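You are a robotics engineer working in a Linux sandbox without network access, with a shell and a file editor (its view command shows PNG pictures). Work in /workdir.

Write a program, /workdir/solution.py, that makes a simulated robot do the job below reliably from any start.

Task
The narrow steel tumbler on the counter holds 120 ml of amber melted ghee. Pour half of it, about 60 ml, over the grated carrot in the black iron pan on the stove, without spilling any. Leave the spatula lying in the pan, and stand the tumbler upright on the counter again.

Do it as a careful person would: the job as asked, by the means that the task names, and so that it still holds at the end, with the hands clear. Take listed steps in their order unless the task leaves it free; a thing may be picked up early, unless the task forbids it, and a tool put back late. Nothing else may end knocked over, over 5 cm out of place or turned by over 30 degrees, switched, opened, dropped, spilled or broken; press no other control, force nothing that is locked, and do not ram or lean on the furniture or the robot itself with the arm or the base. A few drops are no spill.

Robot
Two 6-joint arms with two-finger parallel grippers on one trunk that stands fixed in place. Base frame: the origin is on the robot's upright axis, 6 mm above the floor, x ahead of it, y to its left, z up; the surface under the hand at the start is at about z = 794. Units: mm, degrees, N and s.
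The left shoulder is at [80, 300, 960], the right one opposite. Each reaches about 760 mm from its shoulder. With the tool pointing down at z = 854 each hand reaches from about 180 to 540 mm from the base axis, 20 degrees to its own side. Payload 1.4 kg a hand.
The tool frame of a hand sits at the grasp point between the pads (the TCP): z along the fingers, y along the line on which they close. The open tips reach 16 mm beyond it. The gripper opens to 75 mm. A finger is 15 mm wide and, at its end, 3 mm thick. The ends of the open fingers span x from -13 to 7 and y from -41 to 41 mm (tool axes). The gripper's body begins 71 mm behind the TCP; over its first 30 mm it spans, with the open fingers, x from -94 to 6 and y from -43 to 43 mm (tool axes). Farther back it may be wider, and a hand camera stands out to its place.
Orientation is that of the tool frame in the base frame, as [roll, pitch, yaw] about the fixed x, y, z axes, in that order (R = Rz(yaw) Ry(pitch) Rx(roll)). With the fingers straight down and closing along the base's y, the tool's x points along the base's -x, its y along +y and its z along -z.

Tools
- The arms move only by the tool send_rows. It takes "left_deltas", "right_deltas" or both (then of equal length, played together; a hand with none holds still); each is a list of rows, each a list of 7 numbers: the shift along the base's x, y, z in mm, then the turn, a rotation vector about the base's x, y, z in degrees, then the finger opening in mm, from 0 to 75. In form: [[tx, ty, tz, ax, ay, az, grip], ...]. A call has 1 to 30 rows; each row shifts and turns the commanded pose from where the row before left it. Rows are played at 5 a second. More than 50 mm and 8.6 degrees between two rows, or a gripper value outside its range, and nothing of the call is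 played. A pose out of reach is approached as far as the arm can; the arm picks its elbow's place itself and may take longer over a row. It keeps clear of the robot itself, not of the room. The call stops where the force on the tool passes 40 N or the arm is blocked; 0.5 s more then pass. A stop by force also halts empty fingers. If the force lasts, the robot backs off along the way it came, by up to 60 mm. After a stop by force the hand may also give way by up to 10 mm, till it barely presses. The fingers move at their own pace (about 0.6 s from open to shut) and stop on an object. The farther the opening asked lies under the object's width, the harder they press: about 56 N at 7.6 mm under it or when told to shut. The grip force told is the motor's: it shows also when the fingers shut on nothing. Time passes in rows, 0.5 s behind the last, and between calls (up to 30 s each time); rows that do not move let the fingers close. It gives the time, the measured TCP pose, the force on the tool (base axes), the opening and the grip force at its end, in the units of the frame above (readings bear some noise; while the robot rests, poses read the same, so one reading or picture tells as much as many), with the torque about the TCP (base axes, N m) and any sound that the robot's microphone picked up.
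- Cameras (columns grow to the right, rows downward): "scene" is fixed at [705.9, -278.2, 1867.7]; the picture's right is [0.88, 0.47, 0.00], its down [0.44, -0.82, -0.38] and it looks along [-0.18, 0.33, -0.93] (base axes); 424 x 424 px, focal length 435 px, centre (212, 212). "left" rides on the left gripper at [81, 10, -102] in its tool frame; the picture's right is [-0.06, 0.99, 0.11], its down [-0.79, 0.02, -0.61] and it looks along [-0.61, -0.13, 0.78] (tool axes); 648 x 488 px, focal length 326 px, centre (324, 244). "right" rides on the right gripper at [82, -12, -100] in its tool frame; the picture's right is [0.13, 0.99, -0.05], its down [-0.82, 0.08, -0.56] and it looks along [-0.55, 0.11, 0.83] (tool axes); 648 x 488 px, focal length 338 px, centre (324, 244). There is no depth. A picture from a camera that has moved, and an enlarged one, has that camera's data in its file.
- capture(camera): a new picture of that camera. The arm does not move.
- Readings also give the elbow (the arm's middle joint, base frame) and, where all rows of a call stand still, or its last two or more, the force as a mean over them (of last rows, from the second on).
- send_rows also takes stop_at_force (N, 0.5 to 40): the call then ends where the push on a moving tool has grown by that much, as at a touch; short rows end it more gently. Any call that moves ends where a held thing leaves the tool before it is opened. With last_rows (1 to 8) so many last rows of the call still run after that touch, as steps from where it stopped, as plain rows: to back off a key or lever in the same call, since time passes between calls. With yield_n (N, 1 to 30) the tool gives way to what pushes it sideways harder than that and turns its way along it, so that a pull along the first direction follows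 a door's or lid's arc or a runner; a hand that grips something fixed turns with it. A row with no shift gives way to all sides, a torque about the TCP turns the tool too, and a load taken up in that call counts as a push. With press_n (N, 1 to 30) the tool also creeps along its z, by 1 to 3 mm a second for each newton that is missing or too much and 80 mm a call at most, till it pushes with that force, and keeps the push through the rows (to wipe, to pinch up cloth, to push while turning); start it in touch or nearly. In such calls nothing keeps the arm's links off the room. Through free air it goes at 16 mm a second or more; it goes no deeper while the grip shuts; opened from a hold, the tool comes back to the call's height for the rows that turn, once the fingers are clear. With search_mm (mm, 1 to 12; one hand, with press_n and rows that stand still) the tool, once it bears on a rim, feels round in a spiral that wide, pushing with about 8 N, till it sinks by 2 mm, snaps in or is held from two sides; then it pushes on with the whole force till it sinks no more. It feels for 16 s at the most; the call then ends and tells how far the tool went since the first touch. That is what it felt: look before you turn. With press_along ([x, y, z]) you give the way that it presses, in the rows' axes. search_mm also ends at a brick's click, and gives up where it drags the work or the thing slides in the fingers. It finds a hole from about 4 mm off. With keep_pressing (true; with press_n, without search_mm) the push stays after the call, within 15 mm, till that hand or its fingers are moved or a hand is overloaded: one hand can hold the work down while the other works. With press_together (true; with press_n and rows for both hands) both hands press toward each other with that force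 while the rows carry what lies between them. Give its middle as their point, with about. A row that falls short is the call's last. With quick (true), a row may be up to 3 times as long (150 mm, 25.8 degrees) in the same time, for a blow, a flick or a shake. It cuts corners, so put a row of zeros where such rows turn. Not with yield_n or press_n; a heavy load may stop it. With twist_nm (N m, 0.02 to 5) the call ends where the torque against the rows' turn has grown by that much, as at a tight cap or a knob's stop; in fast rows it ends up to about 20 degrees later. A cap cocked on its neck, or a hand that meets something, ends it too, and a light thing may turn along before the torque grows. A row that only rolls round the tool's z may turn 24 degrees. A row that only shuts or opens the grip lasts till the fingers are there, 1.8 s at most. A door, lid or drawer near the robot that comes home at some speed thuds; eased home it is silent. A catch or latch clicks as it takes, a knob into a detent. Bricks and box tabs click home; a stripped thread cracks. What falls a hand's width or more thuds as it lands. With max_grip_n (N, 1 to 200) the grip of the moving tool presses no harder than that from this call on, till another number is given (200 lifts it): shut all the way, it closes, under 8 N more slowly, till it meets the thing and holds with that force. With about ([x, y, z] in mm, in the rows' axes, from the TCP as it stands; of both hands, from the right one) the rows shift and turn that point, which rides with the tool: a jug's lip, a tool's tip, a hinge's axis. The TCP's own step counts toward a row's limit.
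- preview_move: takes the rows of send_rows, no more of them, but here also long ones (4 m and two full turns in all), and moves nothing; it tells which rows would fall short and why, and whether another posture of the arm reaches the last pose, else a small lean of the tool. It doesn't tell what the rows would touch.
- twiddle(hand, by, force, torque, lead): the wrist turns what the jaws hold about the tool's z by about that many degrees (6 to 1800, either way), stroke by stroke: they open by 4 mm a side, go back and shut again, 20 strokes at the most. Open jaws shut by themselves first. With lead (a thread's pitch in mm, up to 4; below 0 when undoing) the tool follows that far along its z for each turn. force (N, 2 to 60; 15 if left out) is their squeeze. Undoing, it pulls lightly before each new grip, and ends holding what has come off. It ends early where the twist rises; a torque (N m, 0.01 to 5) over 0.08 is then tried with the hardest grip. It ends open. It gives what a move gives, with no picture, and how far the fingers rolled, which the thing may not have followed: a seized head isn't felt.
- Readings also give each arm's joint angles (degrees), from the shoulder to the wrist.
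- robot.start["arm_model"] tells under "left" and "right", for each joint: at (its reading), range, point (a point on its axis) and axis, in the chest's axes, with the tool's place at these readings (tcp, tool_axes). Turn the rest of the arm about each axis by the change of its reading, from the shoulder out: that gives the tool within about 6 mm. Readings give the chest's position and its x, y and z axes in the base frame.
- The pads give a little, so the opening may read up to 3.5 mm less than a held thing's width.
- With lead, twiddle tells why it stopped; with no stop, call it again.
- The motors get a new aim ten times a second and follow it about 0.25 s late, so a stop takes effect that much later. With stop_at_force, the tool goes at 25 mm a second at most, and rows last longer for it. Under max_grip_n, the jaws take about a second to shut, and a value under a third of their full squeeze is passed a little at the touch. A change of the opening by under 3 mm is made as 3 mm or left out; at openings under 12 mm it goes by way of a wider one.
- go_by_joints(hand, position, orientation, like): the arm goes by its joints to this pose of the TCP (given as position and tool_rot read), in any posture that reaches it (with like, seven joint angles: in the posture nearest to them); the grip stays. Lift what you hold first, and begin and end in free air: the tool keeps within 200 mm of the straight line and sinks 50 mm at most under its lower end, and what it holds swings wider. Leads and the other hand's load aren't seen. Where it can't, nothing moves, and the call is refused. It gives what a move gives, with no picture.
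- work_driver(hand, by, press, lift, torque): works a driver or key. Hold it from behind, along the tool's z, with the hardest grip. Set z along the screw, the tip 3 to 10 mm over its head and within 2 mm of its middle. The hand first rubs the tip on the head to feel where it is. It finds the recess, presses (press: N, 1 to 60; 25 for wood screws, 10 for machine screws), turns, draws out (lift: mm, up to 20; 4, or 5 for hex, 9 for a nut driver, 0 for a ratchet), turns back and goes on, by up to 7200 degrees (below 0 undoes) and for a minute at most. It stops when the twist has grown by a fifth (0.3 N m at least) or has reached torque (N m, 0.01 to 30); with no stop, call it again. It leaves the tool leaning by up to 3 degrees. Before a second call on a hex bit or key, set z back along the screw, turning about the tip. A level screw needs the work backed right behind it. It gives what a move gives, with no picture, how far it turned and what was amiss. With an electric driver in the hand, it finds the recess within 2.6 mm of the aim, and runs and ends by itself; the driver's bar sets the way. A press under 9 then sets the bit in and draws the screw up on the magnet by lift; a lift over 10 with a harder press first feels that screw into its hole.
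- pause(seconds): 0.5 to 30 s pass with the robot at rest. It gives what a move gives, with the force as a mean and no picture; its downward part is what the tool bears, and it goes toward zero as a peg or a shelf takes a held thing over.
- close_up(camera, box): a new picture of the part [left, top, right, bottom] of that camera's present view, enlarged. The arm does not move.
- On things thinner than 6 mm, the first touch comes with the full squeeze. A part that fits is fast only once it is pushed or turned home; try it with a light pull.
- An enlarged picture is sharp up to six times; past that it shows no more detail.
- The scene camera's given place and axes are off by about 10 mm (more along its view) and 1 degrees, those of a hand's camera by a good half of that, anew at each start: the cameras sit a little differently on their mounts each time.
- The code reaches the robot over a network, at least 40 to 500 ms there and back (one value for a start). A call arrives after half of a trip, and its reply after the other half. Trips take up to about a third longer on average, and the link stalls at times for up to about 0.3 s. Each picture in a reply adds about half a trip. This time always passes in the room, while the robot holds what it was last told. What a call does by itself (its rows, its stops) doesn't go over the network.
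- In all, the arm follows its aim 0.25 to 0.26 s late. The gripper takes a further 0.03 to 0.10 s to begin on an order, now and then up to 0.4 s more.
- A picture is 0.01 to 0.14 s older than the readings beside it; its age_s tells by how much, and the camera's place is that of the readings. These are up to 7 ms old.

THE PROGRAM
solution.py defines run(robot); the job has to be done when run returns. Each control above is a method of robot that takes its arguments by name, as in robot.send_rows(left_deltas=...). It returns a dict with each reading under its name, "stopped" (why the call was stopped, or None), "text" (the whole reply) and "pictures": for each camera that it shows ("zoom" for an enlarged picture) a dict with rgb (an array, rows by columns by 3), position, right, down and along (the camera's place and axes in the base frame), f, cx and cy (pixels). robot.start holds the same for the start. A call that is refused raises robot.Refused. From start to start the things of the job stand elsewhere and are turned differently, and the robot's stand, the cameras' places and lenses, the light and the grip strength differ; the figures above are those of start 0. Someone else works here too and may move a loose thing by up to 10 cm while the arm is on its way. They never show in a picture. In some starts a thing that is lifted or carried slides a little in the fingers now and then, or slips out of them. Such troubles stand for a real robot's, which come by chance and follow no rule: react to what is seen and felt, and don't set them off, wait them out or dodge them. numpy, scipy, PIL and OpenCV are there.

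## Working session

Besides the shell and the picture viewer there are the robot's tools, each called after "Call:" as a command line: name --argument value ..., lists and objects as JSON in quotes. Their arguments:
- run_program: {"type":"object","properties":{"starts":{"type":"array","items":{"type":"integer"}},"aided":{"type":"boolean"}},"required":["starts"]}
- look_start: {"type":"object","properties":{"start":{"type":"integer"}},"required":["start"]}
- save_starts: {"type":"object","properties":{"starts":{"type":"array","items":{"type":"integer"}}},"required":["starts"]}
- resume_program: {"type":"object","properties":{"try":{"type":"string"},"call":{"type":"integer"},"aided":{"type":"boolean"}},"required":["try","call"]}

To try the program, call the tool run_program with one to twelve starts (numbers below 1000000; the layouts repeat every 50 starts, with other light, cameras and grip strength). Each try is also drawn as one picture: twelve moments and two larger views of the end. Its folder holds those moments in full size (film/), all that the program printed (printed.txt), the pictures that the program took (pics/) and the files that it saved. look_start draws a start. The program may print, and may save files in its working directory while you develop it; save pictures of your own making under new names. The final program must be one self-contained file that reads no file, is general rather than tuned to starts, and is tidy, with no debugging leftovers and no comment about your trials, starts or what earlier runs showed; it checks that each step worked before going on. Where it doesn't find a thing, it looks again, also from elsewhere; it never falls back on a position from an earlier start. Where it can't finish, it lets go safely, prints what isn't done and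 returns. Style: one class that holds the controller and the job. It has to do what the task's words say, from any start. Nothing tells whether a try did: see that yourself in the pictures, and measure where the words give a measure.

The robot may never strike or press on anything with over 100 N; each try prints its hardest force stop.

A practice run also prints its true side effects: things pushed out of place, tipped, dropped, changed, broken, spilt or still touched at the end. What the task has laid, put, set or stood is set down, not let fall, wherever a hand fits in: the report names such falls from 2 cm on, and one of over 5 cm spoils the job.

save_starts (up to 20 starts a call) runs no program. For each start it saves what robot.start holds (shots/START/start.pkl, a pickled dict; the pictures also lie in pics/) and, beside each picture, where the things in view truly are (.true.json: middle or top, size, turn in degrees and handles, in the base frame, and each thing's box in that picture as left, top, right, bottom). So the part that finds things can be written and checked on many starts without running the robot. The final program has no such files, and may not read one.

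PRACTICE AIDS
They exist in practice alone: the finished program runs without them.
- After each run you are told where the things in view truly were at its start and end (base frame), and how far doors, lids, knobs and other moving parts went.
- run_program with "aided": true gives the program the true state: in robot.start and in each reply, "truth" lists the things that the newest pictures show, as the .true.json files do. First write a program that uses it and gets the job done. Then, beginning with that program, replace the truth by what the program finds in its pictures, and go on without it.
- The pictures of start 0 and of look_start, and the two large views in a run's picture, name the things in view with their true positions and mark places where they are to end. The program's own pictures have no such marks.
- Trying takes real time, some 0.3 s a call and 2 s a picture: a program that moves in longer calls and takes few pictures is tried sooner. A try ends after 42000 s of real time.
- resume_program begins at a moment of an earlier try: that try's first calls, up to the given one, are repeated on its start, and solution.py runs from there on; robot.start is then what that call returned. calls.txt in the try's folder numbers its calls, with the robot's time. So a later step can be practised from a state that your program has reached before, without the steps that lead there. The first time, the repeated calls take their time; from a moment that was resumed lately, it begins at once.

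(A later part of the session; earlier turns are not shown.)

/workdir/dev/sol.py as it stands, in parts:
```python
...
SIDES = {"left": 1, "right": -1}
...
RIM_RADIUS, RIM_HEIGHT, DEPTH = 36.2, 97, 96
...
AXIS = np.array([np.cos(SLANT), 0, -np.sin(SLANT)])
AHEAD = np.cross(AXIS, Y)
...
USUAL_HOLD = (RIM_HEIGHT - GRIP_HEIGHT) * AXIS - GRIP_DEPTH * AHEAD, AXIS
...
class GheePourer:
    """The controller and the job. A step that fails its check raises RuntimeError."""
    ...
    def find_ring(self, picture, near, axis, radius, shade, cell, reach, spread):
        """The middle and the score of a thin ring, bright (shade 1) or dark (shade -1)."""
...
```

View /workdir/dev/v1.png

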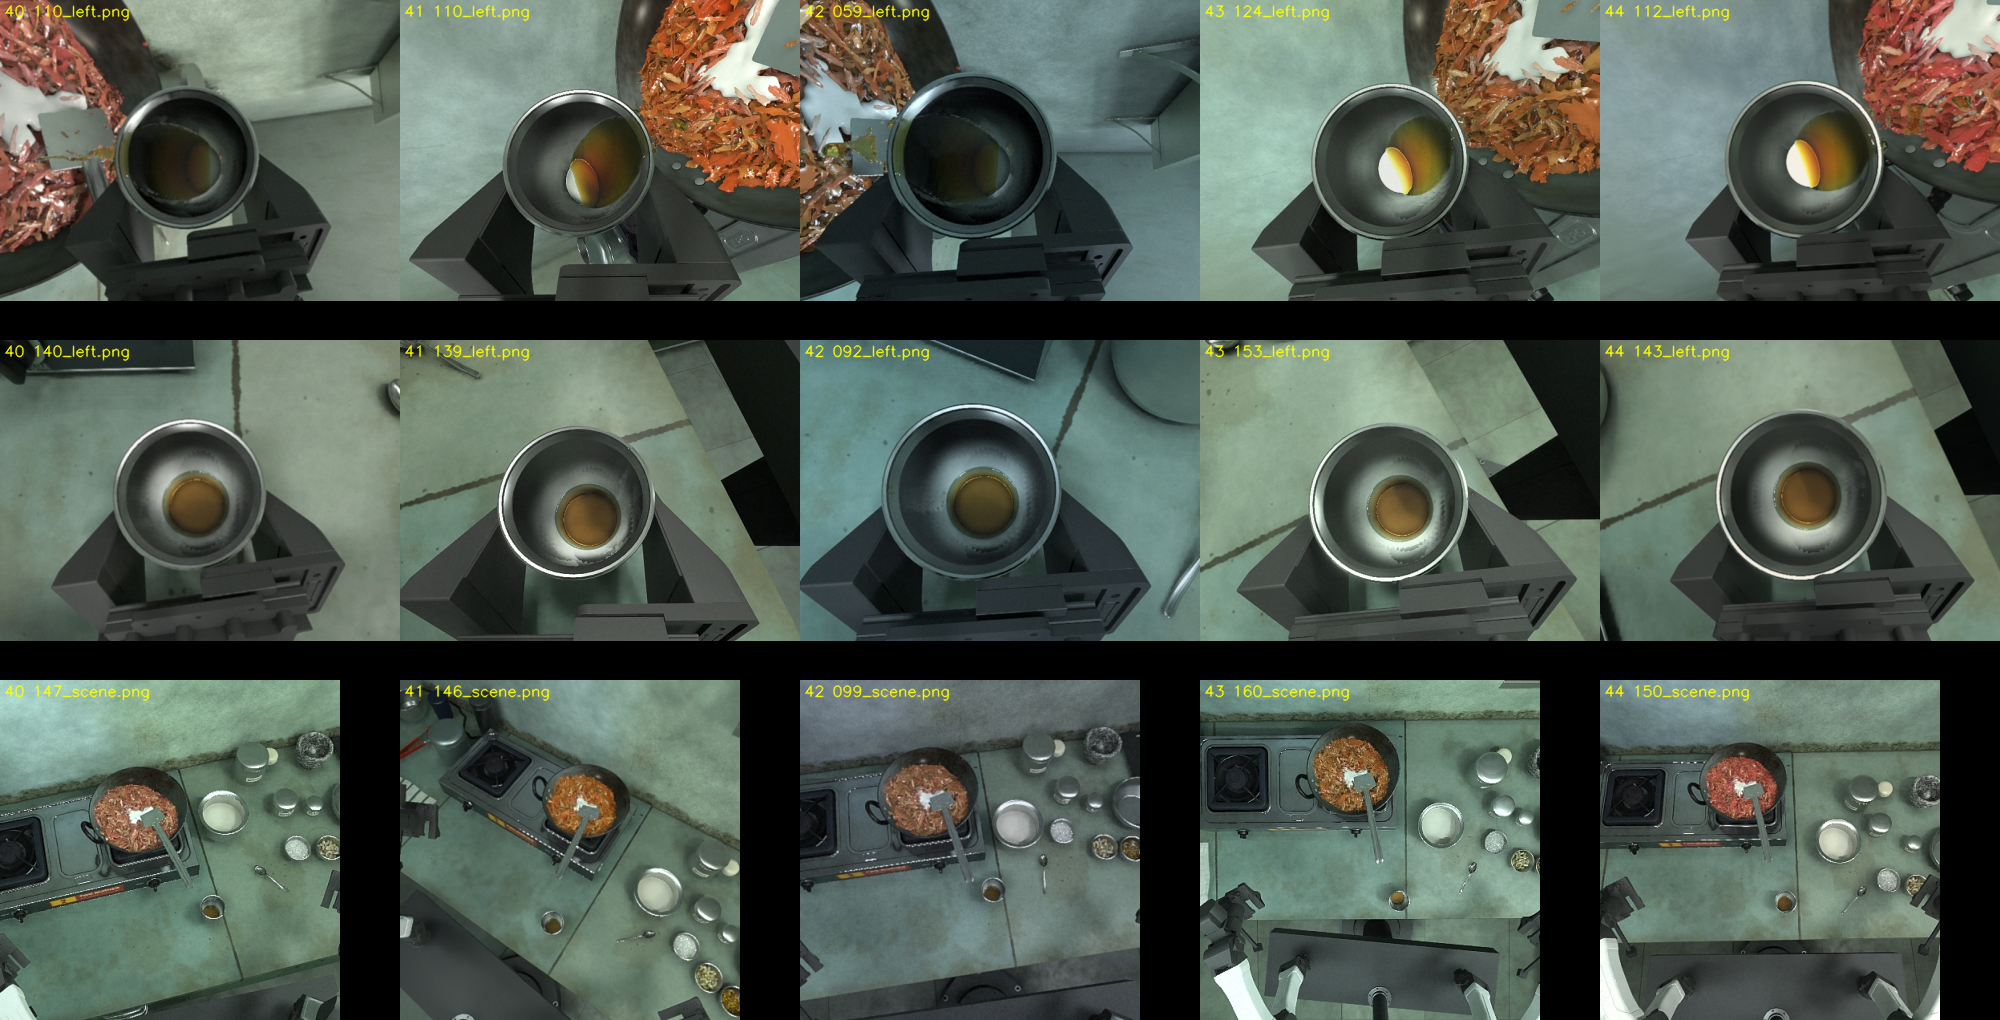

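View /workdir/dev/v2.png

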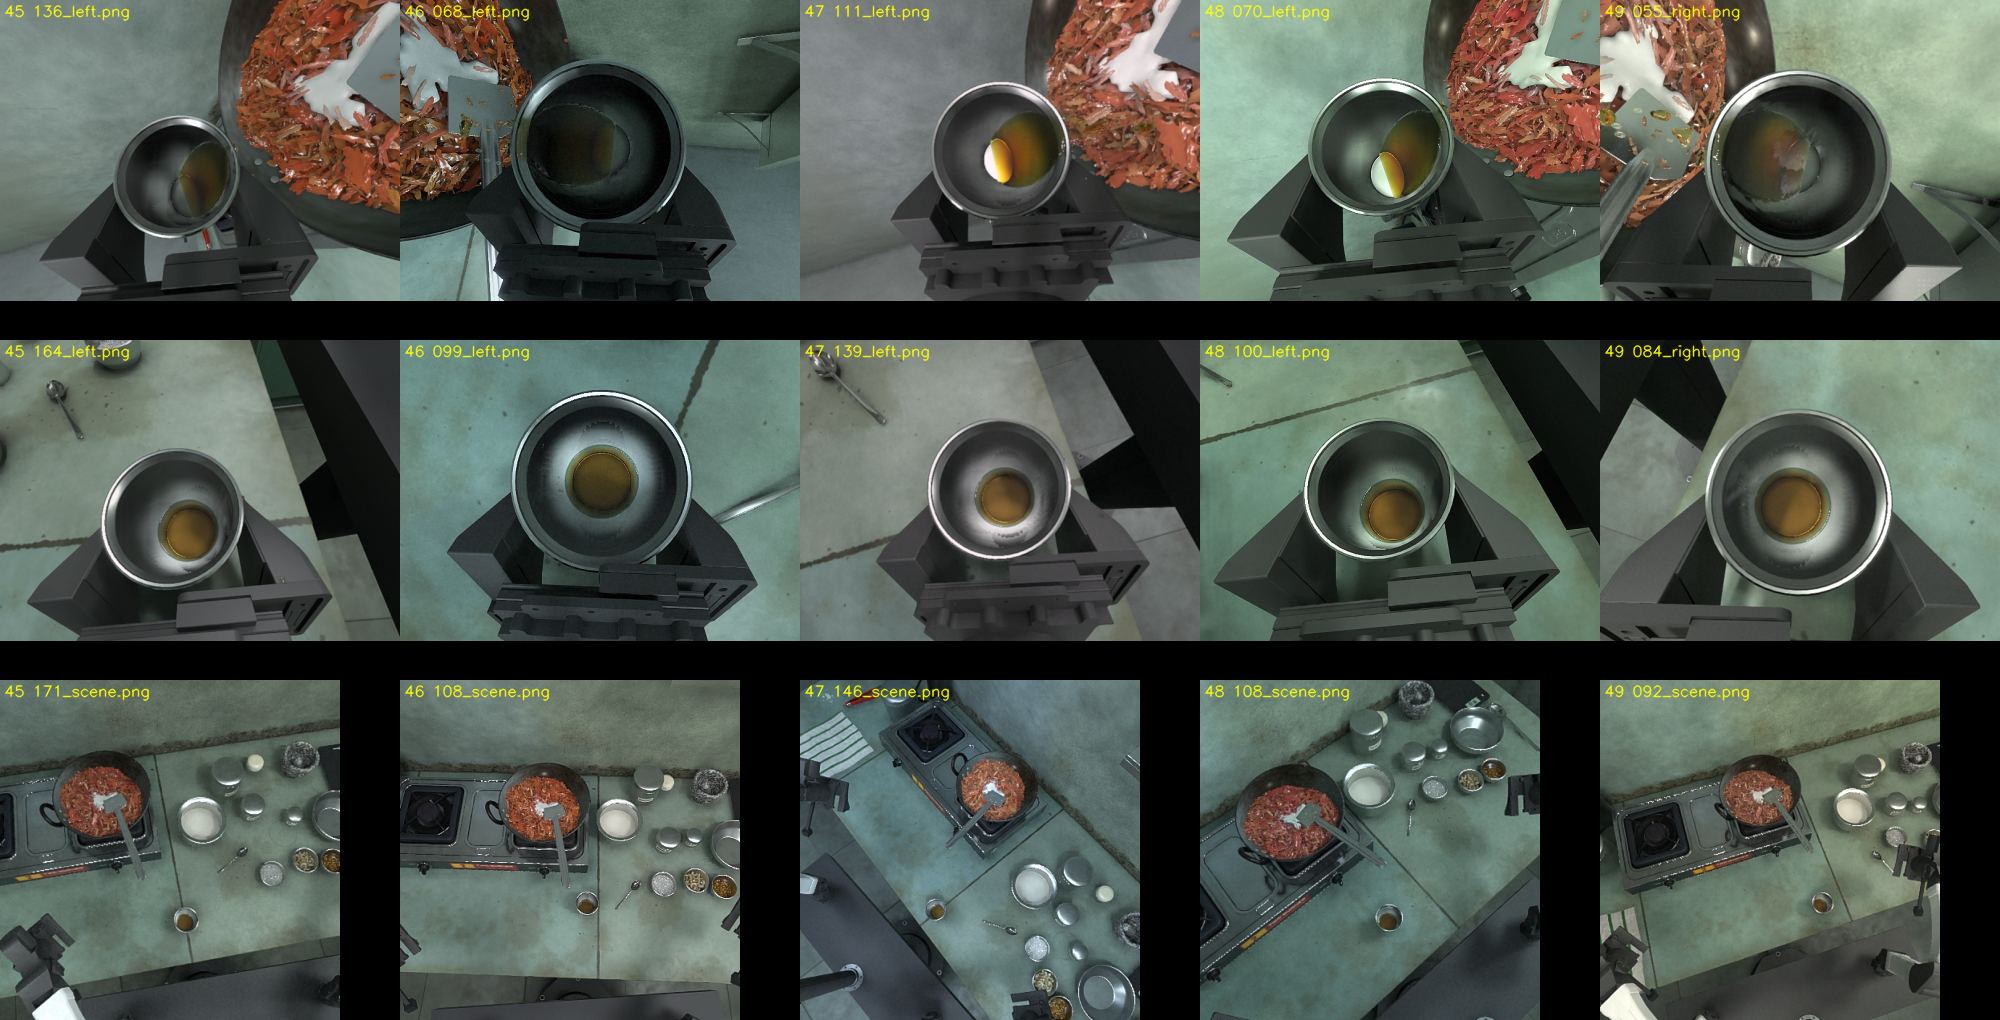

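```bash
cd /workdir/dev; cat > t50.py <<'E'
from sol import *
import glob,json
from PIL import Image
from multiprocessing import Pool
G=GheePourer.__new__(GheePourer)
def one(i):
    d=f'/workdir/runs/018_start{i}/pics/';out=[];axes=np.diag([-1.,1,-1])
    for f in sorted(glob.glob(d+'*.png')):
        k,h=f.split('/')[-1][:-4].split('_')
        if h not in SIDES or k=='000': continue
        j=json.load(open(d+f'000_{h}.json'));j=j.get('camera',j) if isinstance(j.get('camera'),dict) else j
        p={q:j[q] for q in('f','cx','cy')};p['rgb']=np.array(Image.open(f).convert('RGB'))
        p['position']=(np.array(j['position'])-[396.6,301*SIDES[h],884.4])@axes
        for q in('right','down','along'): p[q]=np.array(j[q])@axes
        r,s=G.find_ring(p,*USUAL_HOLD,RIM_RADIUS,1,.6,20,.4)
        out.append(f"{h[0]}{r@AHEAD:.0f},{r@AXIS:.0f}" if s>.3 else '.')
    return f'{i}: '+' '.join(out)
print('\n'.join(Pool(2).map(one,range(40,50))))
E
cat ../runs/018_start40/pics/000_left.json | cut -c1-400; echo; OMP_NUM_THREADS=1 python t50.py; cat ../runs/018_start4?/printed.txt; cmp ../solution.py ../runs/018_start49/solution.py && echo "solution.py is the tested file"
```

```text
{"position": [322.9, 305.5, 981.6], "right": [0.1286, 0.9886, 0.0791], "down": [0.7756, -0.1499, 0.6132], "along": [0.618, -0.0175, -0.786], "f": 336.4, "cx": 324.0, "cy": 244.0, "age_s": 0.05}

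40: . . . . r-4,42 r-4,43 r-4,43 r-4,43 r-4,43 . . . l18,-6 l-4,12 l-5,15 l-5,15 l-5,15 l-5,15 l-3,10 l-4,15 l-4,15 l-4,15 l-4,15 l-4,15 l-6,8 l-6,8 l-6,10 l-5,15 l-4,21
41: . . r23,4 r1,29 r1,29 r1,29 r1,29 r1,29 . . . l15,18 l-9,40 l-10,40 l-10,40 l-7,28 l-7,29 l-7,29 l-7,29 l-7,29 l-7,31 l-7,31 l-7,31 l-7,31 l-7,31 l-7,31 l-7,34 l-7,34
42: . . . l16,11 l-6,33 l-6,33 l-6,33 l-7,34 l-7,34 l-7,34 l-7,34 l-7,34 l-7,34 l-7,34 l-7,34 l-6,36 l-8,29 l-8,29 l-6,39 l-5,40
43: . . . r16,6 r-6,26 r-6,28 r-6,28 r-6,28 r-6,29 . . . . l-1,47 l-2,46 l-2,46 l-2,46 l-2,46 l-2,46 l-2,46 l-2,46 l-2,46 l-2,46 l-2,47 l-2,47 l-2,48 l-2,48 l-2,48 l-2,48 l-2,48 l-2,48 l-2,48 l-2,49 l-2,49
44: . . . . r23,-0 r-2,20 r-3,20 r-3,20 r-3,26 r-3,26 . . l16,10 l-6,34 l-8,36 l-8,36 l-8,37 l-8,36 l-8,36 l-8,36 l-7,42 l-7,42 l-7,42 l-7,42 l-7,42 l-7,42 l-7,42 l-7,42 l-6,49 l-5,49
45: . . . r18,13 r-7,33 r-8,34 r-8,34 r-8,34 r-8,39 . . . l12,17 l-14,42 l-15,42 l-15,42 l-14,29 l-14,26 l-14,29 l-14,26 l-13,26 l-13,26 l-12,24 l-12,24 l-12,24 l-12,24 l-12,24 l-12,24 l-12,24 l-12,24 l-12,24 l-12,24 l-12,24 l-12,24 l-12,24 l-12,24 l-12,24 l-12,24 l-15,37 l-15,37
46: . . . l19,12 l-5,31 l-6,31 l-6,31 l-7,46 l-7,46 l-7,47 l-7,47 l-7,47 l-7,47 l-7,47 l-7,47 l-7,47 l-7,47 l-7,47 l-7,47 l-7,47 l-7,49 l-5,49
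47: . . . r25,4 r-1,29 r-1,31 r-1,31 r-3,33 r-4,33 . . l21,6 l-0,29 l-2,29 l-2,29 l-2,29 l-2,29 l-2,29 l-2,29 l-2,34 l-2,34 l-2,34 l-2,34 l-2,34 l-2,34 l-2,34 l-2,37 l-1,36
48: . . . . l17,20 l-7,43 l-7,44 l-8,44 l-6,28 l-7,28 l-7,31 l-7,24 l-7,24 l-7,26 l-6,28 l-6,28 l-5,28 l-5,26 l-5,26 l-5,26 l-5,28 l-5,26 l-5,26 l-7,29 l-8,29
49: . . r16,27 r-9,47 r-9,48 r-9,48 r-8,47 r-8,47 r-8,47 r-8,47 r-8,47 r-8,47 r-8,47 r-9,48 r-9,48 r-9,48 r-9,48 r-9,48 r-9,48
Done: about 61 of 119 ml are poured, and the tumbler stands.
Done: about 60 of 118 ml are poured, and the tumbler stands.
Done: about 64 of 119 ml are poured, and the tumbler stands.
Done: about 55 of 119 ml are poured, and the tumbler stands.
Done: about 61 of 118 ml are poured, and the tumbler stands.
Done: about 60 of 119 ml are poured, and the tumbler stands.
Done: about 57 of 120 ml are poured, and the tumbler stands.
Done: about 59 of 118 ml are poured, and the tumbler stands.
Done: about 56 of 120 ml are poured, and the tumbler stands.
Done: about 58 of 119 ml are poured, and the tumbler stands.
solution.py is the tested file
```

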